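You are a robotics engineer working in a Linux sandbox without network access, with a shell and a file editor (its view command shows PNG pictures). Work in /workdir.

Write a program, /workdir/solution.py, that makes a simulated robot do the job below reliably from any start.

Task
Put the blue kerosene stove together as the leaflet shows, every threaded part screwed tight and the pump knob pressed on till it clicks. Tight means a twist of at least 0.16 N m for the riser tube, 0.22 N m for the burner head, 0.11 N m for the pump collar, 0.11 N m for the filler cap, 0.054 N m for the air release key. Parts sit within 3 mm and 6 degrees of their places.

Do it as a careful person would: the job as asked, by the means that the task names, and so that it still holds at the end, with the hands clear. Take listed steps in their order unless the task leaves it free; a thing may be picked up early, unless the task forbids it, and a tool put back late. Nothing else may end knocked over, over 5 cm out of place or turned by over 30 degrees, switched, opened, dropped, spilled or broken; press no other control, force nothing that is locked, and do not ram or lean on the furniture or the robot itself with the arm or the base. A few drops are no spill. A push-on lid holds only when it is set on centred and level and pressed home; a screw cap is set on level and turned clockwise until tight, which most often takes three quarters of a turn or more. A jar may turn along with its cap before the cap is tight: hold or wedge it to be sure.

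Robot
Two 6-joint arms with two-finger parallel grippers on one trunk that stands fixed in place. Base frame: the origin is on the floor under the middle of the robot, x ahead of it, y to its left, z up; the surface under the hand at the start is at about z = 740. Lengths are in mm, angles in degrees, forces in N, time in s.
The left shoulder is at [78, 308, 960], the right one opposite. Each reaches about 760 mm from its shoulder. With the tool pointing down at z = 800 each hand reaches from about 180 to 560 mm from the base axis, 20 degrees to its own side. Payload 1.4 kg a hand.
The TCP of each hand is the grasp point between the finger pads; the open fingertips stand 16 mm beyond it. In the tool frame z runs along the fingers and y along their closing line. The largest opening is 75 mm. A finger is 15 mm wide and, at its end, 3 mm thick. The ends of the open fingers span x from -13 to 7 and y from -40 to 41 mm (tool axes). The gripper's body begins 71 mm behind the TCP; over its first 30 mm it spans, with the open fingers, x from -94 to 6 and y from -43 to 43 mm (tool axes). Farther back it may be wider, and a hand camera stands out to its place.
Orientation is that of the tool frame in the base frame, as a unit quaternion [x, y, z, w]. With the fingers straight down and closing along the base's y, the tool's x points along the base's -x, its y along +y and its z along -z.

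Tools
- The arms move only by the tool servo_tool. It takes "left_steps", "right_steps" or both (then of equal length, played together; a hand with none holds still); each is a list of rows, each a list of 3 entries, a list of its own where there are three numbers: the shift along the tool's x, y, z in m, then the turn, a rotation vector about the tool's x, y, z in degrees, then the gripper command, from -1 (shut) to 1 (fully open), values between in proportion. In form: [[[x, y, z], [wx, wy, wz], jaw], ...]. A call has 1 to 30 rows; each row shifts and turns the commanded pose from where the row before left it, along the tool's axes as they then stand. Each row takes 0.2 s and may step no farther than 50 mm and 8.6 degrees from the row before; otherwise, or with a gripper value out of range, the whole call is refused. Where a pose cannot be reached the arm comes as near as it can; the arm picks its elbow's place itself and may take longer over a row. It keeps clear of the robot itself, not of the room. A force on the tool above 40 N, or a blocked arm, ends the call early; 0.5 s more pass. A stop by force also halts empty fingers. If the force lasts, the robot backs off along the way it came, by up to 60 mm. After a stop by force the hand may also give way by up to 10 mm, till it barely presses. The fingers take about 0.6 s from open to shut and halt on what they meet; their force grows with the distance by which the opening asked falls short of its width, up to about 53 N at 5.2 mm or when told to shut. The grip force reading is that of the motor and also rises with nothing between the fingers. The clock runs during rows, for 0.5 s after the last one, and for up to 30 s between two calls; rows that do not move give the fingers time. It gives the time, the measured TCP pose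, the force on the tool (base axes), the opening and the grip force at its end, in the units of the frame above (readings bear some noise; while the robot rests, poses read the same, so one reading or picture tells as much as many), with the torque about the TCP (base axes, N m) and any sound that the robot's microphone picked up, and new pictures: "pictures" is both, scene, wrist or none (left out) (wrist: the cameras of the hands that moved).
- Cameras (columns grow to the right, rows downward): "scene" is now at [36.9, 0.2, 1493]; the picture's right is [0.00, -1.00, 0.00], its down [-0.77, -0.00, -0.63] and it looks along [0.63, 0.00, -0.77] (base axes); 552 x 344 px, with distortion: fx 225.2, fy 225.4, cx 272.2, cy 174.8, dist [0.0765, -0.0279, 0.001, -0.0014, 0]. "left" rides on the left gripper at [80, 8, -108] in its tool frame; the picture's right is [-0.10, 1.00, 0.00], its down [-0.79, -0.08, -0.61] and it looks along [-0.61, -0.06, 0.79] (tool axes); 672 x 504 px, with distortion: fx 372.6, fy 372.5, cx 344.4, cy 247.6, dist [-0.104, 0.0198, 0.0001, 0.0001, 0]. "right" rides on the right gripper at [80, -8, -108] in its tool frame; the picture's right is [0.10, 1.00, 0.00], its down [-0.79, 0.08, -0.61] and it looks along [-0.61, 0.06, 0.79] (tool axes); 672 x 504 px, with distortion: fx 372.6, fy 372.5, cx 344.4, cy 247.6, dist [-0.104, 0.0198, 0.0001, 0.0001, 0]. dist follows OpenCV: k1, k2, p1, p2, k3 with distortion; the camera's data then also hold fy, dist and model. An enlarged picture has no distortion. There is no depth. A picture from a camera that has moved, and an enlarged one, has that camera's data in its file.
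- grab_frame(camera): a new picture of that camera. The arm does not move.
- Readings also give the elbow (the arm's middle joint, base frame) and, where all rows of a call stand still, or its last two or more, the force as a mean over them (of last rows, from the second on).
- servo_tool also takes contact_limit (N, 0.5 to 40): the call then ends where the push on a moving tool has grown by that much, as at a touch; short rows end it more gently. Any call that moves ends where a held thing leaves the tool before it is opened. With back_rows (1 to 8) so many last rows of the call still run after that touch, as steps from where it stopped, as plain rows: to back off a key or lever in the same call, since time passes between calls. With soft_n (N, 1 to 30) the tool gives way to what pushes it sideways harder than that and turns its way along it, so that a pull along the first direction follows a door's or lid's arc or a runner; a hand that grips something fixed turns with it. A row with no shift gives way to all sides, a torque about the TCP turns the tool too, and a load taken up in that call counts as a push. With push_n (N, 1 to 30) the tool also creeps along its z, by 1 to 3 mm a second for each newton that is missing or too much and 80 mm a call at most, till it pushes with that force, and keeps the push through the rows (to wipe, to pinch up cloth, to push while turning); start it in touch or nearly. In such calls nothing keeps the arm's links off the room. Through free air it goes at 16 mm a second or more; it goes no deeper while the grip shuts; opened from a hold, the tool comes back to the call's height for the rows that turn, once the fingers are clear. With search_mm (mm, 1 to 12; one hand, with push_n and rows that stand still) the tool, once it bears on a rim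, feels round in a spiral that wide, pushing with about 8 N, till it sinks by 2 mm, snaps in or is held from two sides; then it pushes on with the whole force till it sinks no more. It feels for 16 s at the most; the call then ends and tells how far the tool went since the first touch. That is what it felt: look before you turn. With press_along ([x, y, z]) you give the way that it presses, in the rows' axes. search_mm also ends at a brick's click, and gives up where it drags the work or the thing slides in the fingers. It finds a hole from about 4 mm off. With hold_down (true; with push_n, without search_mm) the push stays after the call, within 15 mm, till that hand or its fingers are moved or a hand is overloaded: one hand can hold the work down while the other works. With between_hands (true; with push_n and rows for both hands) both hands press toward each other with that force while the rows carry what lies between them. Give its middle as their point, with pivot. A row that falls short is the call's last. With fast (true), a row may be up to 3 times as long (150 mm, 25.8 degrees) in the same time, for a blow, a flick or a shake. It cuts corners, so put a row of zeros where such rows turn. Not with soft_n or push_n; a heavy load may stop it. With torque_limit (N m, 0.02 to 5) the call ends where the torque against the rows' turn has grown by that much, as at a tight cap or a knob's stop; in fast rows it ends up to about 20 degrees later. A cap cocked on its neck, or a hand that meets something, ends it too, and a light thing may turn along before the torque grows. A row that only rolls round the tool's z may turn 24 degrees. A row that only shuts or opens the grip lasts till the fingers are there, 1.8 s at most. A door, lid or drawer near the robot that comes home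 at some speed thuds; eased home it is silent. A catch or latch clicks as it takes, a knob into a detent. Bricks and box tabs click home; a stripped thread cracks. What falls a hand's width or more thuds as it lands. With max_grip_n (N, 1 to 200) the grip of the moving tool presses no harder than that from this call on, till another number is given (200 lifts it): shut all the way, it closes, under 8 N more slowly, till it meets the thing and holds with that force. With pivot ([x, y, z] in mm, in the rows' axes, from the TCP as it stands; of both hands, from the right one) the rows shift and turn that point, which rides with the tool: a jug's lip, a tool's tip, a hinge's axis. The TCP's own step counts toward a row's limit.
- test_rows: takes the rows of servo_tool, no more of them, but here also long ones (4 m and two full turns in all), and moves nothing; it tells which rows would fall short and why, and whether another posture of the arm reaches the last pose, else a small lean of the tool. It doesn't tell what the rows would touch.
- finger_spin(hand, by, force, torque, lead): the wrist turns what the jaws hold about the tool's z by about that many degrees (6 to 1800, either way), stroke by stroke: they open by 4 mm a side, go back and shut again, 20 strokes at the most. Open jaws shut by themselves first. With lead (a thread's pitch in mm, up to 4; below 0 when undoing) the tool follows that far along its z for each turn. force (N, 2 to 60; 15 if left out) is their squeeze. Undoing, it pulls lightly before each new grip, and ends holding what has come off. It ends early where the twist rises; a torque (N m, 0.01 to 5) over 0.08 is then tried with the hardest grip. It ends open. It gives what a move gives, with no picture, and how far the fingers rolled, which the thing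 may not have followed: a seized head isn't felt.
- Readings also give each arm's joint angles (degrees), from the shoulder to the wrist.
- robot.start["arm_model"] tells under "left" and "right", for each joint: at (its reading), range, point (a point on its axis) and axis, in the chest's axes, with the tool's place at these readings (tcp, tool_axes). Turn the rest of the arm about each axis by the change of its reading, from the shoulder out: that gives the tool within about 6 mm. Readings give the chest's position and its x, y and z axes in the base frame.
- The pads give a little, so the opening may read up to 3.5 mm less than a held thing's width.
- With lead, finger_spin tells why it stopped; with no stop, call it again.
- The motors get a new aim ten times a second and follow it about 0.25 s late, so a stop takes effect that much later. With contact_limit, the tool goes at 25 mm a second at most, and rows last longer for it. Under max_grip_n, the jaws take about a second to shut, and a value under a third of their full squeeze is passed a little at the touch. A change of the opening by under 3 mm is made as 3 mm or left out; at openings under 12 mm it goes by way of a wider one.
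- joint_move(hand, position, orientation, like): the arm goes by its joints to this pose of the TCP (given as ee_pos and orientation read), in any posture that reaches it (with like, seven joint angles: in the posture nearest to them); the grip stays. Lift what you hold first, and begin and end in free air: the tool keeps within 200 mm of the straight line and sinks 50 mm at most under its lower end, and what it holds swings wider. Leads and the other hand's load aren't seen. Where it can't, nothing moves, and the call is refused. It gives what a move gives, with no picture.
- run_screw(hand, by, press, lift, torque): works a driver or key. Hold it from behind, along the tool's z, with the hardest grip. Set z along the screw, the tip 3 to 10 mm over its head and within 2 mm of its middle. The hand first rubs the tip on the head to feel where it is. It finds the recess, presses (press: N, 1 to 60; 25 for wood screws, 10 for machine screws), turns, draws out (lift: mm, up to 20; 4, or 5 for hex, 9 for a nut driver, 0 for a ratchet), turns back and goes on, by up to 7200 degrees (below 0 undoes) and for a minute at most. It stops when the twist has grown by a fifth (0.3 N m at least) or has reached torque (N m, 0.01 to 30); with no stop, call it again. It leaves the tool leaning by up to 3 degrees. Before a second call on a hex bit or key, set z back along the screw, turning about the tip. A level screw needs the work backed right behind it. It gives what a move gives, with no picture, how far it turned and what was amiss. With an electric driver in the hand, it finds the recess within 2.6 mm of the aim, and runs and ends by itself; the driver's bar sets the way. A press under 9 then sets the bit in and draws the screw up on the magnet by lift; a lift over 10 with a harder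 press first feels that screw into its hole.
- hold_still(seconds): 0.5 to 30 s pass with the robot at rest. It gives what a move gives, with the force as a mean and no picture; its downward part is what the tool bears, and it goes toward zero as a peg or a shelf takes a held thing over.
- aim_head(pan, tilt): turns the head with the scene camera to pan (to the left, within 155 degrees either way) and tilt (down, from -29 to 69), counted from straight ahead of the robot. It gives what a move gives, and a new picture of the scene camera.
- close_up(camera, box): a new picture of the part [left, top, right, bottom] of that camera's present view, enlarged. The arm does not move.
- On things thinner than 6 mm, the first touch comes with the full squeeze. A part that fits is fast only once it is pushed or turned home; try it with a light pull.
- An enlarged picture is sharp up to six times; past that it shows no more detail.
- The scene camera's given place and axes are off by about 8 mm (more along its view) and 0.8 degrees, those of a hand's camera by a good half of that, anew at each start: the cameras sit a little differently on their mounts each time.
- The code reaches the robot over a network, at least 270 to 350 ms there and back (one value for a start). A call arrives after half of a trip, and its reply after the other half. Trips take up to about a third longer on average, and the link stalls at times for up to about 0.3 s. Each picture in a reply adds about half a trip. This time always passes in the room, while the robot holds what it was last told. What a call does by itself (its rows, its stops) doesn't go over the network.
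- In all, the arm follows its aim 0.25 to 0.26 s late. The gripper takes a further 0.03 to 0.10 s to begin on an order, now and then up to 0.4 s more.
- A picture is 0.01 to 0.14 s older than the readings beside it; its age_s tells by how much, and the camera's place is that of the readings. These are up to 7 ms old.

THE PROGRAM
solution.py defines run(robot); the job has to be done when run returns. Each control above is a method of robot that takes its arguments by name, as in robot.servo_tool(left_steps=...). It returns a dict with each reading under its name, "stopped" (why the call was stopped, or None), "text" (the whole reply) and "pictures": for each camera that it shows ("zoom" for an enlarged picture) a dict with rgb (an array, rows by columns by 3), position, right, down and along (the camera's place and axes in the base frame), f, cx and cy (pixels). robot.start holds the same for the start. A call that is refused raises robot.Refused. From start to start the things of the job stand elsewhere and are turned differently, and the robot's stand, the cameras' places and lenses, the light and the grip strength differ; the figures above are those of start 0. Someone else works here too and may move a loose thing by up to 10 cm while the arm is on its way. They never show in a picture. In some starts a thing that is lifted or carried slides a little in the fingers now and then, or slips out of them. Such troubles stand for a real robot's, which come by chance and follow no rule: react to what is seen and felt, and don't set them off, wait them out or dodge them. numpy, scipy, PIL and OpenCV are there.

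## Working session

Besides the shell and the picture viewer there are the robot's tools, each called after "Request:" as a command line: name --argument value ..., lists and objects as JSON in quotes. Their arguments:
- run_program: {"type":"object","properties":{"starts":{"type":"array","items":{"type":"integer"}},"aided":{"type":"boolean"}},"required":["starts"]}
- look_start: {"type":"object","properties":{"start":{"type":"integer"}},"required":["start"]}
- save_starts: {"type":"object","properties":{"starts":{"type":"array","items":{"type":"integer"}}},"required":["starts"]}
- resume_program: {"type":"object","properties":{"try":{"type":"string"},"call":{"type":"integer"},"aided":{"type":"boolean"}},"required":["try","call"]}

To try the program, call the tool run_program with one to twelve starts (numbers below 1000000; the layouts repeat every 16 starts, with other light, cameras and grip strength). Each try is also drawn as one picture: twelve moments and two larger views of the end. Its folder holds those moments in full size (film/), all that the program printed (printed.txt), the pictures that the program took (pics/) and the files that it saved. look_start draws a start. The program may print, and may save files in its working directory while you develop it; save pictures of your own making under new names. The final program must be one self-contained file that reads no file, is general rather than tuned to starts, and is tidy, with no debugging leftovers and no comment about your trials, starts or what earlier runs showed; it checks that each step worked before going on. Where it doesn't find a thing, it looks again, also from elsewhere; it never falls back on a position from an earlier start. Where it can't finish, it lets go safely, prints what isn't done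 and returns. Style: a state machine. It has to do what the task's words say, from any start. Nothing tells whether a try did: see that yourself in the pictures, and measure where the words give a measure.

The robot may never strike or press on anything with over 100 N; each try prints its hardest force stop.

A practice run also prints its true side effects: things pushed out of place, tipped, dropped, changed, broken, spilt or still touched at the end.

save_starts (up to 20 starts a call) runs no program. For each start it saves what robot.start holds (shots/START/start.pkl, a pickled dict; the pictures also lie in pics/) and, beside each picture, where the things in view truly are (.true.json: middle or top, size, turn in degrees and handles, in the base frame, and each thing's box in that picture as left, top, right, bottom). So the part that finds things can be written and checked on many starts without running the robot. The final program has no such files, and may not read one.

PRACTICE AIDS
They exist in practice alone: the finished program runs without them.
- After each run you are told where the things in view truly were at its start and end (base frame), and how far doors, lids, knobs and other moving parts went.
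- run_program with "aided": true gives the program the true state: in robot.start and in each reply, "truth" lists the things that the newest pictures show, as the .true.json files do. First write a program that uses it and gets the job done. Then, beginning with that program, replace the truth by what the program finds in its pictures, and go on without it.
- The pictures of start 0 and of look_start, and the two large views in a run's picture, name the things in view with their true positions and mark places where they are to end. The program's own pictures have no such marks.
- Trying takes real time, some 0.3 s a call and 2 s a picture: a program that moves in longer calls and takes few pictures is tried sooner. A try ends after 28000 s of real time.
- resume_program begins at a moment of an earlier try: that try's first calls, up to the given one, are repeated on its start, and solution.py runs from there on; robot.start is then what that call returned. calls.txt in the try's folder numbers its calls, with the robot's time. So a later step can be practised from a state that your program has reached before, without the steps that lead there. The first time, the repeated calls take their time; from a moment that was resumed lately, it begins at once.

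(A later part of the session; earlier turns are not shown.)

```bash
cd /workdir && cat src/d_chain.py src/e_arm.py src/f_belief.py
```

```text
from c_search import *


# ---------------------------------------------------------------------------
# Kinematics. Joints: swivel, shoulder, elbow, wrist pitch, wrist yaw, roll
# ---------------------------------------------------------------------------

SHOULDER, UPPER_ARM, FOREARM, WRIST, HAND = vec(20, 0, 0), vec(0, 0, 264), vec(245, 0, 60), 74.0, vec(44, 0, 166.3)
LOWEST, HIGHEST = vec(-140, -80, 24, -84, -84, -114), vec(140, 112, 168, 84, 84, 114)


def link_frames(base, joints):
    """The frames at the six joints and the tool's frame."""
    swivel, shoulder, elbow, pitch, yaw, roll = joints
    frames = [flat_pose(base, swivel)]
    for offset, rotation in ((SHOULDER, turn([0, shoulder, 0])), (UPPER_ARM, turn([0, elbow - 90, 0])),
                             (FOREARM, turn([0, pitch - 90, 0])), (-UP * WRIST, turn([yaw, 0, 0])),
                             (0 * UP, TOOL_DOWN @ turn([0, 0, roll])), (HAND, None)):
        frames.append(frames[-1] @ pose(offset, rotation))
    return frames


def tool_at(base, joints):
    return link_frames(base, joints)[-1]


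def joints_for(base, tool, stretch=False):
    """The joints that give this tool pose, or None where it lies beyond the stretched arm."""
    wrist = apply(tool, -HAND) - base
    swivel = heading(wrist)
    axes = turn([0, 0, -swivel]) @ tool[:3, :3] @ TOOL_DOWN
    tilt = math.atan2(axes[0, 2], axes[2, 2])
    yaw = -math.degrees(math.asin(np.clip(axes[1, 2], -1, 1)))
    roll = -math.degrees(math.atan2(axes[1, 0], axes[1, 1]))
    out, up = math.hypot(*wrist[:2]) + WRIST * math.sin(tilt) - SHOULDER[0], wrist[2] + WRIST * math.cos(tilt)
    upper, fore = norm(UPPER_ARM), norm(FOREARM)
    cosine = (out * out + up * up - upper ** 2 - fore ** 2) / (2 * upper * fore)
    if abs(cosine) > 1 and not stretch:
        return None
    bend = math.acos(np.clip(cosine, -1, 1))
    shoulder = math.degrees(math.atan2(out, up) - math.atan2(fore * math.sin(bend), upper + fore * math.cos(bend)))
    elbow = math.degrees(bend + math.atan2(FOREARM[2], FOREARM[0]))
    return vec(swivel, shoulder, elbow, math.degrees(tilt) + 180 - shoulder - elbow, yaw, roll)


def joint_slack(joints):
    """How many degrees the joints stand inside their working ranges."""
    return -90.0 if joints is None else float(np.minimum(joints - LOWEST, HIGHEST - joints).min())


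def joint_twists(base, joints, point):
    """Per joint, the motion of a point on the tool (mm per radian) and the joint's axis."""
    frames = link_frames(base, joints)
    axes = np.array([frame[:3, column] for frame, column in zip(frames, (2, 1, 1, 1, 0, 2))])
    return np.cross(axes, point - np.array([frame[:3, 3] for frame in frames[:6]])), axes
from d_chain import *

SIDES = {'left': 1, 'right': -1}
STIFFNESS = vec(80, 80, 80, 10, 10, 10) * 1000 * math.pi / 180
USUAL_FRICTION = vec(0.4, 1.5, 1.3, 1.1, 1.05, 0.8)
TREMBLE = vec(0.5, 1.7, -1.3, 1.1, 1.0, 0.8)
TRAILING = vec(0, 0, 0, 0.4, 0.4, 0.4)
SHOULDER_ONLY, WRIST_ONLY = vec(0, 1, 0, 0, 0, 0), vec(0, 0, 0, 1, 1, 0)


def read_pose(reply, side):
    return pose(reply[side + '_ee_pos'], Rotation.from_quat(reply[side + '_orientation']).as_matrix())


class Drive:
    """Moves the joints of one arm along given paths, leading each joint by the friction that it has shown."""

    def __init__(self, robot, side):
        self.robot, self.side, self.sign = robot, side, SIDES[side]
        model = robot.start['arm_model'][side]
        self.base = vec(*model['point'][0][:2], model['point'][1][2]) + robot.start['chest position']
        self.joints, self.sounds = None, ''
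        self.play = np.zeros(6)
        self.read(robot.start)
        self.halt()
        self.sag, self.friction = vec(0, 0, -0.5, 0.3, 0, 0), USUAL_FRICTION.copy()
        self.jaw, self.adrift = 75.0, False

    def read(self, reply):
        self.reply = reply
        self.sounds += reply.get('heard') or ''
        angles = np.array(reply[self.side + '_joint angles'])[[0, 1, 3, 4, 5, 6]] - vec(0, 0, 0, 0, 90, 0)
        angles *= vec(-self.sign, 1, 1, 1, self.sign, -self.sign)
        tool = tool_at(self.base, angles)
        shifts, axes = joint_twists(self.base, angles, tool[:3, 3])
        slopes = np.vstack([np.radians(shifts.T) * 0.5, axes.T * 0.8, np.eye(6)])
        gap = twist_between(tool, read_pose(reply, self.side)) * vec(0.5, 0.5, 0.5, 0.8, 0.8, 0.8)
        joints = angles + np.linalg.lstsq(slopes, np.r_[gap, np.zeros(6)], rcond=None)[0]
        if self.joints is not None:
            self.play = np.clip(self.play + (joints - self.joints) / 0.15, -1, 1)
        self.joints = joints
        self.width = reply[self.side + '_grip_width']

    def load_for(self, joints, force, torque=(0, 0, 0)):
        """By how much the motors must lead for the tool to give this force (N) and torque (N m)."""
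        shifts, axes = joint_twists(self.base, joints, tool_at(self.base, joints)[:3, 3])
        return (shifts @ force + axes @ torque * 1000) / STIFFNESS

    def force_for(self, shift):
        """The force that would move the free tool by shift."""
        shifts, _ = joint_twists(self.base, self.joints, tool_at(self.base, self.joints)[:3, 3])
        return np.linalg.solve(np.radians(shifts.T / STIFFNESS) @ shifts, shift)

    def orders(self, path, start=None):
        """Motor orders that take the joints along path; each joint is led by its friction, the way it has to go."""
        at = before = self.joints if start is None else start
        orders = []
        for index, joints in enumerate(path):
            moving = abs(joints - at) > 0.04
            self.way = np.where(moving, np.sign(joints - at), self.way)
            pace = (joints - before) * TRAILING * (index < len(path) - 1)
            orders.append(joints + self.sag + self.way * self.friction + pace)
            at, before = np.where(moving, joints, at), joints
        return orders

    def rows(self, orders, jaw=None, counts=None, fast=False):
        rows = []
        self.jaw = self.jaw if jaw is None else jaw
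        orders = np.clip(orders, LOWEST - 3.5, HIGHEST + 3.5)
        for order, count in zip(orders, self.row_counts(orders, fast) if counts is None else counts):
            for part in np.linspace(self.order, order, count + 1)[1:]:
                aim = tool_at(self.base, part)
                step = twist_between(np.eye(4), inverse(self.aim) @ aim)
                rows.append([(step[:3] / 1000).tolist(), step[3:].tolist(), float(np.clip(self.jaw / 37.5 - 1, -1, 1))])
                self.aim = aim
            self.order = order
        return rows

    def row_counts(self, orders, fast=False):
        aims = [self.aim] + [tool_at(self.base, order) for order in orders]
        steps = [twist_between(*pair) / (3 if fast else 1) for pair in zip(aims, aims[1:])]
        return [int(max(norm(step[:3]) / 45, norm(step[3:]) / 8)) + 1 for step in steps]

    def send(self, rows, **options):
        return play_rows({self: rows}, **options)

    def jump(self, joints):
        """Go to joints by the robot's own planning, which also sets the commanded pose anew."""
        tool = tool_at(self.base, joints)
        self.read(self.robot.joint_move(hand=self.side, position=tool[:3, 3].tolist(),
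                                        orientation=Rotation.from_matrix(tool[:3, :3]).as_quat().tolist(),
                                        like=list(self.reply[self.side + '_joint angles'])))
        self.order, self.aim, self.way, self.adrift = joints, tool, np.zeros(6), False

    def anchor(self):
        """Get the commanded pose in hand again, after the robot has changed it by itself."""
        try:
            self.jump(np.clip(self.joints + self.sag, LOWEST - 3.5, HIGHEST + 3.5))
        except self.robot.Refused as refusal:
            DEV.say('anchor refused', str(refusal)[:150])  # dev
            self.adrift = True

    def halt(self):
        self.order, self.aim, self.way = self.joints, tool_at(self.base, self.joints), np.zeros(6)

    def follow(self, path, jaw=None, fast=False):
        """Go along a path through free air, and learn from where the joints come to rest."""
        start = self.joints
        before = ([start] + path)[-2]
        easing = [0.25 * before + 0.75 * path[-1]] if abs(path[-1] - before).max() > 1.5 else []
        orders = self.orders(path[:-1] + easing + path[-1:])
        if self.send(self.rows(orders + orders[-1:], jaw, fast=fast), fast=fast):
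            miss = np.clip(path[-1] - self.joints, -1.5, 1.5) * (abs(self.joints - start) > 0.5)
            self.sag += 0.4 * miss
            self.friction = np.clip(self.friction + 0.3 * miss * self.way, 0.4 * USUAL_FRICTION, 1.6 * USUAL_FRICTION)

    def press(self, path, force, fast=False):
        """Go along a path on which the tool may meet something, and end pressing down with force."""
        orders = self.orders(path + path[-1:])
        shares = np.ones(len(orders)) if fast else ramp(np.arange(len(orders)), len(orders) - 3, len(orders) - 1)
        load = self.load_for(path[-1], -force * UP)
        return self.send(self.rows([order + share * load for order, share in zip(orders, shares)], fast=fast), fast=fast)

    def point_wrist(self, joints):
        """Move the shoulder, then bring the wrist up to its angles from below; the other joints rest."""
        rest = self.joints + self.sag
        move = (joints - self.joints) * SHOULDER_ONLY
        ahead, lead = (joints - self.joints) * WRIST_ONLY, self.friction * WRIST_ONLY
        lifted = rest + move + np.sign(move) * self.friction
        back = np.minimum(ahead, 0) - 0.5 * WRIST_ONLY - lead
        orders = [lifted + self.way * lead] * bool(move.any())
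        orders += [lifted + wrist for wrist in (back, back, ahead + lead - 0.3 * WRIST_ONLY, ahead + lead, ahead + lead)]
        self.send(self.rows(orders + [rest + move + ahead + 0.4 * lead]))
        self.sag += 0.8 * np.clip(joints - self.joints, -0.6, 0.6) * WRIST_ONLY
        self.way = 0.4 * WRIST_ONLY

    def land(self, joints, force):
        """Lower the shoulder alone to its angle, and on till the tool would press with force."""
        start = self.order + (self.joints + self.sag + 0.8 * self.friction - self.order) * SHOULDER_ONLY
        end = self.order + (joints + self.sag + self.friction - self.order) * SHOULDER_ONLY
        self.send(self.rows([start, (start + end) / 2, end, end + self.load_for(joints, -force * UP)]))
        self.way[1] = 1

    def stir(self, force):
        """Urge the tool sideways with this force in all directions in turn, keeping its downward push."""
        middle = self.order - self.way * self.friction * WRIST_ONLY
        loads = [self.load_for(self.joints, force * toward(angle)) for angle in range(0, 540, 60)]
        orders = [middle + load + np.tanh(load / (0.3 * force)) * self.friction * WRIST_ONLY for load in loads]
        self.send(self.rows(orders + [middle]))
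        self.way *= 1 - WRIST_ONLY

    def urge(self, rest, force, wag):
        """From the motor orders rest, push the tool sideways with force, wagging it to and fro with wag."""
        loads = [self.load_for(self.joints, force + side * wag) for side in (1, -1, 1, -1, 0)]
        self.send(self.rows([rest + load + np.tanh(load / 0.3) * self.friction * WRIST_ONLY for load in loads]))

    def creep(self, joints):
        """Make up for the little by which the joints have missed."""
        miss, lead = joints - self.joints, self.order - self.joints - self.sag
        onward = np.sign(miss) * lead > 0.6 * self.friction
        order = np.where(onward, self.order + miss, joints + self.sag + 0.9 * np.sign(miss) * self.friction)
        order = np.where(abs(miss) > 0.1, order, self.order)
        self.way = np.where(abs(miss) > 0.1, np.sign(miss), self.way)
        self.send(self.rows([order, order]))

    def settle(self, joints):
        """Come to rest at joints with a fading tremble, which takes the joints through their friction."""
        swings = np.linspace(3.5, 1, 10) * (-1) ** np.arange(10) * np.r_[0.5, np.ones(8), 0.5]
        orders = [joints + self.sag + swing * TREMBLE for swing in np.r_[swings, 0]]
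        self.send(self.rows(orders, fast=True), fast=True)
        self.way = np.zeros(6)
        self.sag += 0.7 * np.clip(joints - self.joints, -1, 1)


def play_rows(rows_of, **options):
    """Play the rows of one arm or of both together; False if a stop has ended them."""
    robot, count = next(iter(rows_of)).robot, max(len(rows) for rows in rows_of.values())
    for first in range(0, count, 30):
        reply = robot.servo_tool(**{arm.side + '_steps': rows[first:first + 30] for arm, rows in rows_of.items()},
                                 **options)
        cut_short = reply['stopped'] or next((key for key in reply if 'out of reach' in key), None)
        for arm in rows_of:
            arm.read(reply)
            if cut_short:
                arm.halt()
            if cut_short or arm.adrift and first + 30 >= count:
                arm.anchor()
        if cut_short:
            return False
    return True
from e_arm import *


# ---------------------------------------------------------------------------
# What is known of the arms' and cameras' errors and of the tank's place
# ---------------------------------------------------------------------------

UNMODELLED = np.diag(vec(0.45, 0.45, 0.45, 0.14, 0.14, 0.14) ** 2)


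class Belief:
    """Least-squares estimate of all unknowns from the sightings so far."""

    def __init__(self):
        self.values, self.priors, self.spreads = np.zeros(0), np.zeros(0), np.zeros(0)
        self.covariance = np.zeros((0, 0))
        self.sightings = []

    def add(self, priors, spreads):
        """New unknowns; returns their indices."""
        index = np.arange(len(priors)) + len(self.values)
        self.values, self.priors = np.r_[self.values, priors], np.r_[self.priors, priors]
        self.spreads = np.r_[self.spreads, spreads]
        self.covariance = block_diag(self.covariance, np.diag(np.square(spreads)))
        return index

    def slopes(self, predict, index):
        here = predict(self.values)
        steps = np.eye(len(self.values))[index] * 1e-3
        return np.array([twist_between(here, predict(self.values + step)) for step in steps]).T / 1e-3

    def doubt(self, predict, index):
        slopes = self.slopes(predict, index)
        return slopes @ self.covariance[np.ix_(index, index)] @ slopes.T + UNMODELLED

    def observe(self, predict, index, seen, information):
        """Take in that the pose predict(values) was seen at seen."""
        weight = np.linalg.inv(np.linalg.inv(information + 1e-6 * np.eye(6)) + UNMODELLED)
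        self.sightings.append([predict, index, seen, weight, self.slopes(predict, index)])
        for _ in range(3):
            normal = np.diag(self.spreads ** -2.0)
            pull = normal @ (self.priors - self.values)
            for predict, index, seen, weight, slopes in self.sightings:
                miss = twist_between(predict(self.values), seen)
                trust = slopes.T @ weight / (1 + miss @ weight @ miss / 40)
                normal[np.ix_(index, index)] += trust @ slopes
                pull[index] += trust @ miss
            self.covariance = np.linalg.inv(normal)
            self.values = self.values + self.covariance @ pull
            for sighting in self.sightings[-8:]:
                sighting[4] = self.slopes(*sighting[:2])
```

```bash
cd /workdir && cat src/g_bench.py src/h_hand.py
```

```text
from f_belief import *


# ---------------------------------------------------------------------------
# The things on the table
# ---------------------------------------------------------------------------

LOOSE_KINDS = (HEAD, CUP, RISER, FILLER_CAP, COLLAR, KEY, INNER_CAP, OUTER_CAP, KNOB, RING)
FIRM_KINDS = (RISER, CUP, HEAD, FILLER_CAP, COLLAR)
HEAD_AIMS = ((0, 56), (-25, 50), (25, 50), (0, 66), (0, 42))
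TRUNK = np.array([(0, y, 1500, 148) for y in (-50, 0, 50)], float)
TILES = [vec(x, y, TABLE + 20) for y in (-290, 340) for x in (380, 650)]


class Trouble(Exception):
    """A step did not work out."""


def zoomed(robot, camera, lens, at, magnify):
    half = vec(lens.width, lens.height) / magnify / 2
    middle = np.clip(lens.project(at), half, vec(lens.width, lens.height) - half)
    box = [int(round(edge)) for edge in np.r_[middle - half, middle + half]]
    return View(robot.close_up(camera=camera, box=box)['pictures']['zoom'])


class Tank(Thing):
    """The tank's place (x, y, yaw) is among the unknowns of the belief."""

    def __init__(self, belief, frame):
        self.kind, self.carrier, self.belief = TANK, None, belief
        self.loosen(15, 4, frame)

    def loosen(self, shift, turning, frame=None):
        frame = self.frame if frame is None else frame
        self.unknowns = self.belief.add([*frame[:2, 3], yaw_of(frame)], [shift, shift, turning])

    @property
    def frame(self):
        return standing(self.belief.values[self.unknowns])


def standing(place):
    return flat_pose((place[0], place[1], TABLE), place[2])


class Bench:
    """The things on the table, as far as they are known."""

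    def __init__(self, robot):
        self.robot, self.belief = robot, Belief()
        self.tank = self.rack = None
        self.parts, self.legs = {}, []
        self.scene_error = np.zeros(3)

    @property
    def things(self):
        return [thing for thing in (self.tank, self.rack, *self.legs, *self.parts.values()) if thing]

    @property
    def loose(self):
        return [thing for kind, thing in self.parts.items() if kind in LOOSE_KINDS and thing.carrier is None]

    def posts(self, without=()):
        return np.vstack([TRUNK] + [thing.posts for thing in self.things if thing not in without])

    def bodies(self, without=()):
        return [(thing.kind.shapes, thing.frame) for thing in self.things if thing not in without]

    def overview(self, aim):
        view = View(self.robot.aim_head(pan=aim[0], tilt=aim[1])['pictures']['scene'])
        view.frame = shifted(view.told, -self.scene_error)
        DEV.view(view, self)  # dev
        return view

    def tile(self, wide, middle, across=720):
        magnify = wide.width * norm(middle - wide.eye) / (wide.focal[0] * across)
        view = zoomed(self.robot, 'scene', wide, middle, min(magnify, 6))
        view.frame = shifted(view.told, -self.scene_error)
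        DEV.view(view, self)  # dev
        return view

    def find_tank(self, wide):
        matches = Search(wide, []).candidates(TANK)
        if matches and matches[0][0] > 0.3:
            frame = matches[0][1]
            view = self.tile(wide, apply(frame, TANK.middle), 520)
            fit = fit_body([view], TANK.shapes, frame, [10, 10, 0.1, 0.01, 0.01, 4], 18, TABLE)
            return standing([*fit.frame[:2, 3], yaw_of(fit.frame)]) if fit.support > 0.45 else None

    def find_rack(self, views, near=None):
        """Look for the rack with what stands in it."""
        contents = [thing for thing in self.legs if thing.carrier is self.rack]
        kind = loaded_rack([leg.local for leg in contents] if self.rack else RACK_LEGS)
        hidden = self.bodies([self.rack, *contents, self.parts.get(PLUNGER), *self.loose])
        matches = [match for view in views for match in Search(view, view.gripper + hidden).candidates(kind, near, 220)]
        quality, frame = max(matches, key=lambda match: match[0], default=(0, None))
        if quality > GOOD_MATCH and self.rack:
            self.rack.set(frame)
        elif quality > GOOD_MATCH:
            self.rack = Thing(RACK, frame)
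            self.legs = [Thing(LEG, local, self.rack) for local in RACK_LEGS]
            self.parts[PLUNGER] = Thing(PLUNGER, RACK_PLUNGER, self.rack)
        return quality > GOOD_MATCH

    def survey(self, aim):
        """Look over the whole table with the head's camera; returns the kinds of loose parts that it shows."""
        wide = self.overview(aim)
        if not self.tank:
            frame = self.find_tank(wide)
            if frame is None:
                return []
            self.tank = Tank(self.belief, frame)
        views = [self.tile(wide, middle) for middle in TILES]
        self.find_rack(views, self.rack and self.rack.place)
        searches = [Search(view, self.bodies(self.loose)) for view in views]
        offers = []
        for kind in LOOSE_KINDS:
            if kind not in self.parts or self.parts[kind].carrier is None:
                matches = [match for search in searches for match in search.candidates(kind)]
                offers.append((kind, distinct(matches)))
        chosen = share_out(offers, wide.eye)[1]
        for kind, frame in chosen.items():
            self.parts.setdefault(kind, Thing(kind, frame)).set(frame)
        return list(chosen)

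    def realign(self, before):
        """Carry the head camera's findings along with the tank, which it had seen at before."""
        error = before[:3, 3] - self.tank.place
        self.scene_error += error
        for thing in (self.rack, *self.loose):
            thing.set(shifted(thing.frame, -error))

    def refresh(self, view, wanted=None):
        """Bring the places of the loose parts in a hand's view up to date; returns those that it shows."""
        search = Search(view, view.gripper + self.bodies(self.loose))
        offers = []
        for thing in self.loose:
            kind, shows = thing.kind, search.shows(thing) and norm(thing.place - view.eye) < 480
            if shows or thing is wanted:
                matches = [search.closest(kind, thing.place, 22, yaw_of(thing.frame))] if shows else []
                if not shows or matches[0][0] < 0.75:
                    matches += [(quality - 0.05, frame) for quality, frame in search.candidates(kind, thing.place)]
                offers.append((kind, distinct(matches)))
        unseen = [(apply(thing.frame, thing.kind.middle), thing.kind.radius)
                  for thing in self.loose if thing.kind not in dict(offers)]
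        chosen = share_out(offers, view.eye, unseen)[1]
        DEV.say('refresh', [(k.name[-6:], round(float(m[0][0]), 2) if m else 0, round(norm(chosen[k][:3, 3] - self.parts[k].place)) if k in chosen else None) for k, m in offers])  # dev
        for kind, frame in chosen.items():
            self.parts[kind].set(frame)
        return [self.parts[kind] for kind in chosen]

    def discover(self, view, kind):
        """Search a hand's view for a part whose place is not known."""
        known = [(apply(thing.frame, thing.kind.middle), thing.kind.radius) for thing in self.loose]
        matches = distinct(Search(view, view.gripper + self.bodies(self.loose)).candidates(kind))
        for frame in share_out([(kind, matches)], view.eye, known)[1].values():
            self.parts[kind] = Thing(kind, frame)

    def forget(self, thing):
        self.parts = {kind: other for kind, other in self.parts.items() if other is not thing}
        self.legs = [leg for leg in self.legs if leg is not thing]

    def sight(self, thing, views, shift=4.0, turning=5.0):
        """Fit a thing that stands on the table in views from one place, and learn from it about the arm."""
        view, frozen, middle = views[0], views[0].frame, pose(thing.kind.middle)
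        upright = (LEG,) if thing is self.rack else FIRM_KINDS
        contents = [part for part in self.things if part.carrier is thing and part.kind in upright]
        shapes = thing.kind.shapes + [shape.moved(part.local) for part in contents for shape in part.kind.shapes]
        unknowns = thing.unknowns if thing is self.tank else self.belief.add(
            [*thing.place[:2], yaw_of(thing.frame)], [50, 50, 20 if thing.kind.period else 0.01])

        def predict(values):
            return frozen @ inverse(view.place(values)) @ standing(values[unknowns]) @ middle
        index = np.r_[view.unknowns, unknowns]
        guess = predict(self.belief.values)
        if thing is self.tank:
            doubt = self.belief.doubt(predict, index)
            reach = max(2.5 * math.sqrt(np.trace(doubt[:3, :3])), 5)
        else:
            doubt = self.belief.doubt(predict, view.unknowns)
            doubt += np.diag(vec(shift, shift, 0, 0, 0, turning * bool(thing.kind.period)) ** 2)
            reach = 1.5 * shift
        others = view.gripper + self.bodies([thing, *contents])
        fit = fit_body(views, shapes, guess @ inverse(middle), 4 * doubt, reach, TABLE, others, guess[:3, 3])
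        DEV.say('sight', thing.kind.name, round(reach, 1), twist_between(guess, fit.frame @ middle), round(fit.support, 2), fit.count)  # dev
        if fit.support > 0.5:
            self.belief.observe(predict, index, fit.frame @ middle, fit.information)
            if thing is not self.tank:
                thing.set(standing(self.belief.values[unknowns]))
            return fit

    def sight_tank(self, views):
        """Fit the tank, searching the first view for it if it is not where it was."""
        fit = self.sight(self.tank, views)
        if not fit:
            matches = Search(views[0], views[0].gripper).candidates(TANK, self.tank.place, 300)
            if matches and matches[0][0] > 0.45:
                self.tank.loosen(10, 4, matches[0][1])
                fit = self.sight(self.tank, views)
        return fit
from g_bench import *


# ---------------------------------------------------------------------------
# An arm with its gripper and camera
# ---------------------------------------------------------------------------

ARM_ERRORS = {'offsets': ([0] * 6, [1, 1, 1, 2.5, 2.5, 2.5]),
              'backlash': ([0.19, 0.02, 0.02, 0.1, 0.15, 0.08], [0.05] * 6),
              'droop': ([0] * 6, [0.01, 0.5, 0.5, 0.5, 0.5, 0.5]),
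              'tool': ([0] * 6, [4, 4, 4, 1.5, 1.5, 1.5]),
              'base': ([0] * 6, [4, 4, 3, 0.4, 0.4, 0.7])}
CLEAR_SIGHT = unit(vec(-0.3, -0.02, 1))
OPEN = 75.0
PINCH = vec(-1, 0, 8)


class Hand(Drive):
    """Poses here are where the tool truly is, as far as the belief tells."""

    def __init__(self, robot, side, bench):
        self.bench, self.belief = bench, bench.belief
        super().__init__(robot, side)
        self.unknowns = self.belief.add(*(np.ravel(column) for column in zip(*ARM_ERRORS.values())))
        self.lens = View(robot.start['pictures'][side])
        self.mount = inverse(read_pose(robot.start, side)) @ self.lens.told
        self.fingers = np.eye(4)
        self.parking = joints_for(self.base, pose((250, self.sign * 470, 985), tool_axes(self.sign * 40, 10)))

    @property
    def held(self):
        return next((thing for thing in self.bench.things if thing.carrier is self), None)

    def model(self, joints, play):
        """The pose of the camera's bracket at this posture, as a function of the unknowns."""
        middle = apply(tool_at(self.base, joints), vec(-44, 0, -100))
        levers = joint_twists(self.base, joints, middle)[0][:, 2] / 300

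        def bracket(values):
            offsets, backlash, droop, slant, footing = values[self.unknowns].reshape(5, 6)
            frame = tool_at(self.base, joints + offsets - backlash * play + droop * levers)
            return nudged(frame @ nudged(np.eye(4), slant), footing, self.base)
        return bracket

    def tool_for(self, joints, play=0):
        return self.model(joints, play)(self.belief.values) @ self.fingers

    @property
    def frame(self):
        return self.tool_for(self.joints, self.play)

    def joints_for(self, tool, play=0):
        """The joint readings at which the tool truly has this pose, or comes nearest to it."""
        joints = joints_for(self.base, tool, stretch=True)
        for _ in range(3):
            wanted = tool_at(self.base, joints) @ inverse(self.tool_for(joints, play)) @ tool
            joints = joints_for(self.base, wanted, stretch=True)
        return joints

    def reaches(self, tool, slack=0.0):
        return (joint_slack(joints_for(self.base, tool, stretch=True)) > -12
                and joint_slack(self.joints_for(tool)) > slack)

    def outline(self, width, kind=None, grip=None):
        """Points (x, y, z, radius) of the gripper and of what it holds, in the tool's frame."""
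        points = hull_points(round(width))
        points = np.c_[points, np.zeros(len(points))]
        if kind:
            points = np.vstack([points, np.c_[apply(grip, kind.posts[:, :3]), kind.posts[:, 3]]])
        return points

    def gap(self, tool, outline, posts):
        """The least distance to the posts and the table; fingertips and held parts may come down to the table."""
        points = np.c_[apply(tool, outline[:, :3]), outline[:, 3]]
        allowance = np.where((outline[:, 2] > -20) | (outline[:, 3] > 0), 15, 0)
        return min(gap_between(points, posts), (points[:, 2] + allowance).min() - TABLE)

    def line(self, goal, step=20.0, turning=6.0, start=None):
        start = self.frame if start is None else start
        twist = twist_between(start, goal)
        count = int(max(norm(twist[:3]) / step, norm(twist[3:]) / turning)) + 1
        return [self.joints_for(nudged(start, twist * part)) for part in np.arange(1, count + 1) / count]

    def raised(self, joints, height):
        """Joints with the tool lifted to height, tipped outward as far as the reach makes that necessary."""
        tool = tool_at(self.base, joints)
        tool[2, 3] = max(height, tool[2, 3])
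        for tip in range(0, 50, 4):
            lifted = joints_for(self.base, nudged(tool, np.r_[0, 0, 0, tip * toward(joints[0] - 90)]))
            if joint_slack(lifted) > -1:
                return lifted
        return joints - vec(0, 12, 0, 0, 0, 0)

    def route(self, start, end, width):
        """A path of joints that keeps clear of the things on the table."""
        held = self.held
        outline = self.outline(self.width, held.kind, held.local) if held else self.outline(width)
        posts = self.bench.posts([held])
        ends = [self.tool_for(joints) for joints in (start, end)]
        gaps = [self.gap(tool, outline, posts) for tool in ends]
        best, widest = None, -1e9
        for lift in (None, 0, 30, 60, 100, 150, 210):
            stops = [start, end]
            if lift is not None:
                height = max(tool[2, 3] for tool in ends) + lift
                stops[1:1] = [self.raised(joints, height) for joints in stops]
            path = [joints for pair in zip(stops, stops[1:]) for joints in self.between(*pair)]
            least = 1e9
            for joints in path:
                tool = self.tool_for(joints)
                wanted = min([28] + [gap + 0.25 * norm(tool[:3, 3] - near[:3, 3]) for gap, near in zip(gaps, ends)])
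                least = min(least, self.gap(tool, outline, posts) - wanted + 1)
            if least > widest:
                best, widest = path, least
            if least >= 0:
                break
        DEV.say('tight route', round(widest)) if widest < 0 else None  # dev
        return best

    def between(self, start, end):
        """Joints on the way from start to end, a row apart."""
        tools = [tool_at(self.base, joints) for joints in np.linspace(start, end, 5)]
        steps = [twist_between(*pair) for pair in zip(tools, tools[1:])]
        count = 4 * max(max(norm(step[:3]) / 48, norm(step[3:]) / 13) for step in steps)
        return list(np.linspace(start, end, int(count + 0.97) + 1)[1:])

    def travel(self, goal, jaw=None):
        """Go to a pose, or to joints, through free air."""
        end = self.joints_for(goal) if goal.ndim == 2 else goal
        path = self.route(self.joints, end, max(self.jaw, jaw or 0))
        self.follow(path + [end], jaw, fast=True)

    def go(self, goal, jaw=None, step=20.0):
        self.follow(self.line(goal, step), jaw)

    def park(self):
        if abs(self.joints - self.parking).max() > 8:
            self.travel(self.parking)

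    def exact_joints(self, goal):
        """Joints for a pose near by, allowing for the play that the move there takes up."""
        change = self.joints_for(goal, self.play) - self.joints
        return self.joints_for(goal, np.clip(self.play + change / 0.15, -1, 1))

    def fine_joints(self, point, target):
        """Joints that bring a point of the tool to target by the shoulder and the wrist alone."""
        used = SHOULDER_ONLY + WRIST_ONLY > 0
        joints, play = self.joints.copy(), np.where(used, 1.0, self.play)
        for _ in range(3):
            shifts = joint_twists(self.base, joints, apply(tool_at(self.base, joints), point))[0]
            joints[used] += np.degrees(np.linalg.solve(shifts[used].T, target - apply(self.tool_for(joints, play), point)))
        return joints

    def miss(self, goal, point):
        """How far a point that rides with the tool is from where the goal would have it."""
        return apply(goal, point) - apply(self.frame, point)

    def place_at(self, goal, point, tolerance, step=8.0):
        """Go straight to a pose near by, and correct till a point of the tool is within tolerance sideways."""
        self.follow(self.line(goal, step)[:-1] + [self.exact_joints(goal)])
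        misses = [self.miss(goal, point)]  # dev
        for _ in range(4):
            miss = self.miss(goal, point)
            if norm(miss * (1, 1, 0.5)) < tolerance:
                break
            self.creep(self.exact_joints(goal))
            misses.append(self.miss(goal, point))  # dev
        DEV.say('place_at', misses)  # dev

    def shut(self, **options):
        self.send(self.rows([self.order] * 2, 0), **options)

    def let_go(self, jaw):
        """Open, with the motors' push taken off first."""
        self.send(self.rows([self.joints + self.sag]) + self.rows([self.order] * 2, min(jaw, OPEN)))

    def seeing(self, point, distance, pitch, roll, lean=0.0):
        """A tool pose from which point shows clear of the fingers."""
        axes = tool_axes(heading(point - self.base), pitch) @ turn([lean, 0, 0]) @ turn([0, 0, roll])
        return pose(point - axes @ (self.mount[:3, 3] + distance * CLEAR_SIGHT), axes)

    def visit(self, point, distance, roll=0.0, lean=0.0, pitch=0):
        """Go where the camera shows point, as upright as the reach allows; False if there is no such place."""
        outline, posts = self.outline(OPEN), self.bench.posts()
        for pitch in range(pitch, 56, 5):
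            tool = self.seeing(point, distance, pitch, roll, lean)
            if self.reaches(tool, 2) and self.gap(tool, outline, posts) > 35:
                self.travel(tool, OPEN)
                return True
        return False

    def look(self, at=None, magnify=1.0):
        bracket = self.model(self.joints, self.play)
        self.lens.frame = bracket(self.belief.values) @ self.mount
        if at is None:
            view = View(self.robot.grab_frame(camera=self.side)['pictures'][self.side])
        else:
            view = zoomed(self.robot, self.side, self.lens, at, magnify)
        view.place, view.unknowns = lambda values: bracket(values) @ self.mount, self.unknowns
        view.frame, view.tool = self.lens.frame, self.frame
        view.gripper = [(gripper_shapes(self.width), view.tool)]
        DEV.view(view, self.bench, self)  # dev
        return view

    def find_fingers(self, view):
        """Measure where the fingers stand before the camera."""
        others = [(gripper_shapes(self.width)[4:], view.tool)] + self.bench.bodies()
        fit = fit_body([view], finger_shapes(self.width), view.tool, [5, 5, 5, 0.01, 0.01, 0.01], 12, TABLE, others)
        DEV.say(self.side, 'fingers', (inverse(view.tool) @ fit.frame)[:3, 3], round(fit.support, 2))  # dev
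        if fit.support > 0.6:
            self.fingers = self.fingers @ inverse(view.tool) @ fit.frame
            view.gripper = [(gripper_shapes(self.width), fit.frame)]
        return fit.support > 0.6

    def inspect(self, views, expected):
        """Measure how the held part lies in the fingers; if not about as expected, it may have slid."""
        part, view = self.held, views[0]
        axes = block_diag(view.tool[:3, :3], view.tool[:3, :3])
        others = view.gripper + self.bench.bodies([part])
        swing = 2 if part.kind.reach > 45 else 0.7
        narrow, wide = ((2, 0.7, 2, 0.6, swing, 1.5), 6), ((5, 1, 5, 1, 7, 2), 14)
        best = None
        for slide, (spread, reach) in ((0, narrow), (0, wide), (4, narrow), (-4, narrow), (8, narrow), (-8, narrow)):
            fit = fit_body(views, part.kind.shapes, view.tool @ shifted(expected, (slide, 0, 0)),
                           axes @ np.diag(np.square(spread)) @ axes.T, reach, TABLE, others, apply(view.tool, PINCH))
            DEV.say('in hand', twist_between(expected, inverse(view.tool) @ fit.frame), round(fit.support, 2), fit.count)  # dev
            best = fit if best is None or fit.support > best.support + 0.07 else best
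            if best.support > 0.88:
                break
        if best.support > 0.45:
            part.local = inverse(view.tool) @ best.frame
        return best.support > 0.45
```

```bash
cd /workdir && cat src/i_plans.py src/j_skills.py
```

```text
from h_hand import *


# ---------------------------------------------------------------------------
# Choosing grasps, free spots and the tank's way
# ---------------------------------------------------------------------------

PITCHES = (0, 10, 20, 28, 35, 42, 48)
HOVER = 18.0


class Grasp:
    """A way to hold a thing: local is the tool's pose in the thing's frame."""

    def __init__(self, hand, thing, hold, width, pitch):
        self.hand, self.thing, self.width, self.pitch = hand, thing, width, pitch
        self.local = hold @ pose(rotation=tool_axes(0, pitch)) @ pose(-PINCH)
        self.jaw = min(width + 26, OPEN)
        self.back = max(50.0, thing.kind.height - hold[2, 3] + 32)

    @property
    def tool(self):
        return self.thing.frame @ self.local

    def before(self, distance):
        return self.tool @ pose(-distance * UP)

    @property
    def lifted(self):
        return shifted(self.tool, 42 * UP) if self.thing.carrier else self.before(self.back)


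def grasps(hand, thing, pitches=PITCHES, without=None):
    """The ways in which the hand can take the thing from where it stands, the most natural first."""
    posts, found = hand.bench.posts([thing, without]), []
    for hold, width in thing.kind.holds:
        for pitch in pitches:
            grasp = Grasp(hand, thing, hold, width, pitch)
            stops = (grasp.tool, grasp.before(grasp.back / 2), grasp.before(grasp.back), grasp.lifted)
            if all(hand.reaches(tool, 1) for tool in stops):
                gap = min(hand.gap(tool, hand.outline(grasp.jaw), posts) for tool in stops)
                if gap > 3:
                    roll = hand.joints_for(grasp.tool)[5]
                    found.append((abs(pitch) + 0.15 * abs(roll) + 3 * max(14 - gap, 0), grasp))
    return [grasp for _, grasp in sorted(found, key=lambda pair: pair[0])]


class Seat:
    """A part's place in the tank's frame.

    The part meets its mate entry above there and is free of everything at clear. It goes in best when tipped by tip.
    A peg goes into its mate, other parts go over theirs. A threaded part is tight at torque.
    """

    def __init__(self, kind, local, entry, tip, peg=False, torque=0.0, clear=0.0):
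        self.kind, self.local, self.entry, self.tip, self.peg, self.torque = kind, local, entry, tip, peg, torque
        self.clear = max(clear, entry)
        self.yaws = (0,) if kind is LEG else range(0, 360, 90 if kind is RING else 15)


def placings(hand, frame, yaws, grip, width, heights, without):
    """Poses of a held part at frame, turned by one of yaws, that the hand can bring it to from heights above."""
    posts, outline, found = hand.bench.posts(without), hand.outline(width + 10), []
    for yaw in yaws:
        goal = frame @ flat_pose((0, 0, 0), yaw)
        tools = [shifted(goal, height * UP) @ inverse(grip) for height in heights]
        if all(hand.reaches(tool, 1) for tool in tools):
            gap = hand.gap(tools[0], outline, posts)
            if gap > -1:
                found.append((goal, hand.joints_for(tools[0])[5], gap))
    return found


def stroke_range(options):
    """Of the placings of a threaded part, the longest run of neighbouring rolls."""
    runs = []
    for option in sorted((option for option in options if option[2] > 4), key=lambda option: option[1]):
        if not runs or option[1] - runs[-1][-1][1] > 24:
            runs.append([])
        runs[-1].append(option)
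    return max(runs, key=len, default=[])


def seatings(hand, part, seat, grip, width):
    """Poses in which the hand can bring a part to its seat, the best first."""
    frame = hand.bench.tank.frame @ seat.local
    heights = (0 if seat.torque else 4, seat.clear + HOVER)
    options = placings(hand, frame, seat.yaws, grip, width, heights, [part])
    if seat.torque:
        run = stroke_range(options)
        return [goal for goal, _, _ in run] if len(run) > max(part.kind.period, 75) / 15 else []
    return [goal for goal, _, _ in sorted(options, key=lambda option: 0.1 * abs(option[1]) - min(option[2], 12))]


def grasp_for_seat(hands, part, seat):
    """A grasp in which a hand can take the part straight to its seat, or None."""
    for hand in sorted(hands, key=lambda hand: norm(part.place - hand.base)):
        useless = set()
        for grasp in grasps(hand, part, (0,) if seat.torque else PITCHES):
            sort = (grasp.pitch, round(yaw_of(grasp.local)) if part.kind is LEG else 0)
            if sort not in useless and seatings(hand, part, seat, inverse(grasp.local), grasp.width):
                return grasp
            useless.add(sort)


def free_spots(bench, part, taker, keep_off):
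    """Places on the table where the taker could pick the part up from straight above, the best first."""
    posts = np.vstack([bench.posts([part]), keep_off])
    found = []
    for x in range(245, 520, 15):
        for y in range(-555, 600, 15):
            spot = vec(x, y, TABLE)
            if 250 < norm((spot - taker.base)[:2]) < 455 and x - part.kind.radius > 225:
                gap = gap_between(np.r_[spot, part.kind.radius][None], posts)
                if gap > 30:
                    found.append((0.1 * norm(spot - part.place) - min(gap, 75), spot))
    return [spot for _, spot in sorted(found, key=lambda pair: pair[0])]


def landing(hand, part, spot, grip, width):
    """The pose in which the hand best sets a part down at a spot, or None."""
    options = placings(hand, pose(spot), range(0, 360, 20), grip, width + 10, (0, 40), [part])
    return min((option for option in options if option[2] > 8), key=lambda option: abs(option[1]), default=[None])[0]


def relay_plan(hands, part, taker, keep_off):
    """A grasp and a pose on the table that bring the part within the taker's easy reach, or None."""
    spots = free_spots(taker.bench, part, taker, keep_off)
    for hand in sorted(hands, key=lambda hand: norm(part.place - hand.base)):
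        for pitch in PITCHES:
            within = [spot for spot in spots if 240 + 3 * pitch < norm((spot - hand.base)[:2]) < 465 + 4.2 * pitch]
            for grasp in grasps(hand, part, (pitch,))[:2] if within else ():
                for spot in within[:24:3]:
                    goal = landing(hand, part, spot, inverse(grasp.local), grasp.width)
                    if goal is not None and grasps(taker, Thing(part.kind, goal), (0,), part):
                        return grasp, goal


WORK_PLACES = [(324, 46, -90), (324, 34, -90), (328, 22, -92), (326, 40, -100), (335, 10, -100)]
BASE_POSTS = TANK.posts[:4]


class Haul:
    """A way for the tank to a work place, bowed to the side by bow; the grips serve for a share of it."""

    def __init__(self, start, place, bow):
        self.start, self.bow = start @ pose(TANK.middle), bow
        self.twist = twist_between(self.start, standing(place) @ pose(TANK.middle))
        self.length = norm(self.twist[:3]) + abs(bow) + 2 * abs(self.twist[5])
        self.frames = [self.at(part) for part in np.linspace(0, 1, 9)]
        self.swept = np.vstack([np.c_[apply(frame, BASE_POSTS[:, :3]), BASE_POSTS[:, 3]] for frame in self.frames])
        self.grips, self.righting, self.share = {}, {}, 1.0

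    def at(self, part):
        aside = vec(0, self.bow * math.sin(math.pi * part), 0)
        return shifted(nudged(self.start, self.twist * part), aside) @ pose(-TANK.middle)

    def gap_to(self, thing):
        return gap_between(np.c_[self.swept[:, :2], np.full(len(self.swept), TABLE), self.swept[:, 3]], thing.posts)

    def choose_grip(self, hand, holds, pitches, posts, righting):
        """The most upright grip that the hand can keep for the share of the way; righting, it ends upright."""
        outline = hand.outline(45)
        for pitch in pitches:
            for hold in holds:
                local = hold @ pose(rotation=tool_axes(0, pitch)) @ pose(-PINCH)
                self.grips[hand], self.righting[hand] = local, pitch * righting
                tools = [self.tool(hand, local, part) for part in np.linspace(0, self.share, 9)]
                tools.append(tools[0] @ pose(-45 * UP))
                if all(hand.reaches(tool, 2) and hand.gap(tool, outline, posts) > 10 for tool in tools):
                    return True
        return False

    def tool(self, hand, grip, part):
        return self.at(part) @ grip @ nudged(np.eye(4), vec(0, 0, 0, 0, part * self.righting[hand], 0), PINCH)


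def haul_plan(bench, left, right):
    """The way that disturbs the least, with the loose parts that stand in it, or None."""
    rack = [thing for thing in bench.things if bench.rack in (thing, thing.carrier)]
    posts = np.vstack([TRUNK] + [thing.posts for thing in rack])
    options = []
    for rank, place in enumerate(WORK_PLACES):
        for bow in (0, 18, 36, -18, -36, -70, -105):
            haul = Haul(bench.tank.frame, place, bow)
            room = haul.gap_to(bench.rack)
            in_way = [part for part in bench.loose if haul.gap_to(part) < 20]
            if room > 12:
                options.append((30 * len(in_way) + 8 * rank + 0.1 * abs(bow) + 3 * max(32 - room, 0), haul, in_way))
    natural = heading(apply(bench.tank.frame, BARREL) - right.base) - yaw_of(bench.tank.frame)
    barrel = [flat_pose(BARREL - 7 * UP, natural + yaw) for yaw in (0, -15, 15)]
    socket = [SOCKETS[1] @ flat_pose(-12 * UP, 270)]
    for _, haul, in_way in sorted(options, key=lambda option: option[0]):
        if (haul.choose_grip(left, socket, (0, 15, 25, 35, 45, 55), posts, True)
                and haul.choose_grip(right, barrel, (35, 45, 55), posts, False)):
            return haul, in_way
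from i_plans import *


# ---------------------------------------------------------------------------
# Taking, putting down and hauling
# ---------------------------------------------------------------------------

def sight_before_grasp(grasp):
    """Go before the part and look at it; False if it has moved so far that the grasp must be chosen anew."""
    hand, part, planned = grasp.hand, grasp.thing, grasp.tool
    bench = hand.bench
    hand.travel(grasp.before(grasp.back), grasp.jaw)
    view = hand.look()
    if part.carrier is bench.rack:
        found = bench.sight(bench.rack, [view], 6) or bench.find_rack([view], bench.rack.place) and bench.sight(bench.rack, [view])
    else:
        found = part in bench.refresh(view, part) and bench.sight(part, [view])
    if not found:
        if part.carrier is None:
            bench.forget(part)
        raise Trouble(f'the {part.kind.name} is not where it was')
    change = twist_between(planned, grasp.tool)
    DEV.say('before', hand.side, part.kind.name, grasp.pitch, hand.joints[5], change)  # dev
    return norm(change[:3]) < 20 and norm(change[3:]) < 15 and hand.reaches(grasp.tool)


def has_hold(hand, width):
    return max(width - 4.5, 2) < hand.width < width + 2.5


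def check_hold(hand, width):
    if not has_hold(hand, width):
        raise Trouble(f'the fingers stand at {hand.width} mm instead of {width}')


def take(grasp, lift=True):
    hand, part, lifted = grasp.hand, grasp.thing, grasp.lifted
    hand.follow(hand.line(grasp.before(grasp.back - 14), 8))
    hand.place_at(grasp.tool, PINCH, 2.0, 10)
    hand.shut()
    DEV.say('shut', hand.width, hand.miss(grasp.tool, PINCH))  # dev
    check_hold(hand, grasp.width)
    slip = twist_between(pose(PINCH), inverse(hand.frame) @ grasp.tool @ pose(PINCH)) * vec(1, 0, 1, 0, 1, 0)
    lifted = shifted(hand.frame, lifted[:3, 3] - grasp.tool[:3, 3])
    part.local, part.carrier = nudged(inverse(grasp.local), slip, PINCH), hand
    if lift:
        hand.go(lifted, step=12)
        check_hold(hand, grasp.width)


def withdraw(hand, distance=50.0):
    """Back away from what stands between the open fingers."""
    ways = (shifted(hand.frame, distance * UP), hand.frame @ pose(-distance * UP))
    hand.go(next((tool for tool in ways if hand.reaches(tool)), ways[-1]), step=14)


def put_down(grasp, spot):
    hand, part = grasp.hand, grasp.thing
    hand.travel(shifted(spot, 35 * UP) @ inverse(part.local))
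    check_hold(hand, grasp.width)
    hand.press(hand.line(shifted(spot, 8 * UP) @ inverse(part.local), 12)
               + hand.line(shifted(spot, -2 * UP) @ inverse(part.local), 4, start=shifted(spot, 8 * UP) @ inverse(part.local)), 1.0)
    part.set(standing([*part.place[:2], yaw_of(part.frame)]))
    hand.let_go(grasp.width + 20)
    withdraw(hand, grasp.back - 5)
    DEV.say('put', part.kind.name, part.place, DEV.truth(part.kind.name))  # dev


def set_aside(grasp):
    """Put a held part down wherever there is room."""
    hand, part = grasp.hand, grasp.thing
    for spot in free_spots(hand.bench, part, hand, np.zeros((0, 4)))[:60:3]:
        goal = landing(hand, part, spot, part.local, grasp.width)
        if goal is not None:
            return put_down(grasp, goal)
    raise Trouble(f'there is no room for the {part.kind.name}')


def play_together(orders_of, jaw=None):
    counts = np.max([hand.row_counts(orders) for hand, orders in orders_of.items()], 0)
    return play_rows({hand: hand.rows(orders, jaw, counts) for hand, orders in orders_of.items()})


def grip_tank(bench, haul):
    list(haul.grips)[1].park()
    for hand, local in haul.grips.items():
        hand.travel(bench.tank.frame @ local @ pose(-45 * UP), 45)
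        if not bench.sight_tank([hand.look()]) or norm(bench.tank.place - haul.at(0)[:3, 3]) > 15:
            raise Trouble('the tank is not where it was')
        hand.place_at(bench.tank.frame @ local, PINCH, 2.5, 12)
    play_together({hand: [hand.order] * 2 for hand in haul.grips}, 0)
    DEV.say('tank grips', [hand.width for hand in haul.grips])  # dev
    for hand, width in zip(haul.grips, (15.5, 22)):
        check_hold(hand, width)


def drag_tank(bench, haul):
    """Slide the tank along its way with both hands, each pulling as hard as it must to keep up."""
    grips = {hand: inverse(haul.at(0)) @ hand.frame for hand in haul.grips}
    forces = {hand: vec(0, 0, 1 if hand.sign > 0 else 5) for hand in grips}

    def tool(hand, part):
        return shifted(haul.tool(hand, grips[hand], part), 2 * UP)
    done = 0.0
    for step in range(24):
        misses = {hand: hand.miss(tool(hand, done), PINCH) for hand in grips}
        worst = max(norm(miss) for miss in misses.values())
        if min(hand.width for hand in grips) < 8 or done == haul.share and (worst < 12 or step > 18):
            break
        ahead = min(haul.share, done + np.clip(60 - 2 * worst, 0, min(48, 12 + 12 * step)) / haul.length)
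        orders = {}
        for hand, force in forces.items():
            force += 0.7 * hand.force_for(misses[hand])
            force[:] = np.r_[force[:2] * min(1, 10 / (norm(force[:2]) + 1e-9)), np.clip(force[2], -2, 14)]
            path = [hand.joints_for(tool(hand, part)) for part in np.linspace(done, ahead, 5)[1:]]
            orders[hand] = [joints + hand.sag + hand.load_for(joints, force) for joints in path]
        going = play_together(orders)
        DEV.say('drag', float(ahead), list(forces.values()), list(misses.values()), DEV.truth('tank'))  # dev
        if not going:
            break
        done = ahead
    play_together({hand: np.linspace(hand.order, hand.joints_for(shifted(hand.frame, -2 * UP)) + hand.sag, 5)[1:]
                   for hand in grips})
    held = [hand.frame @ inverse(haul.tool(hand, grip, done)) @ haul.at(done) for hand, grip in grips.items() if hand.width > 8]
    bench.tank.loosen(10, 4, held[0] if held else None)


def release_tank(left, right):
    play_together({hand: [hand.joints + hand.sag] * 3 for hand in (left, right)}, 50)
    withdraw(left, 60)
    left.park()
    withdraw(right, 60)
```

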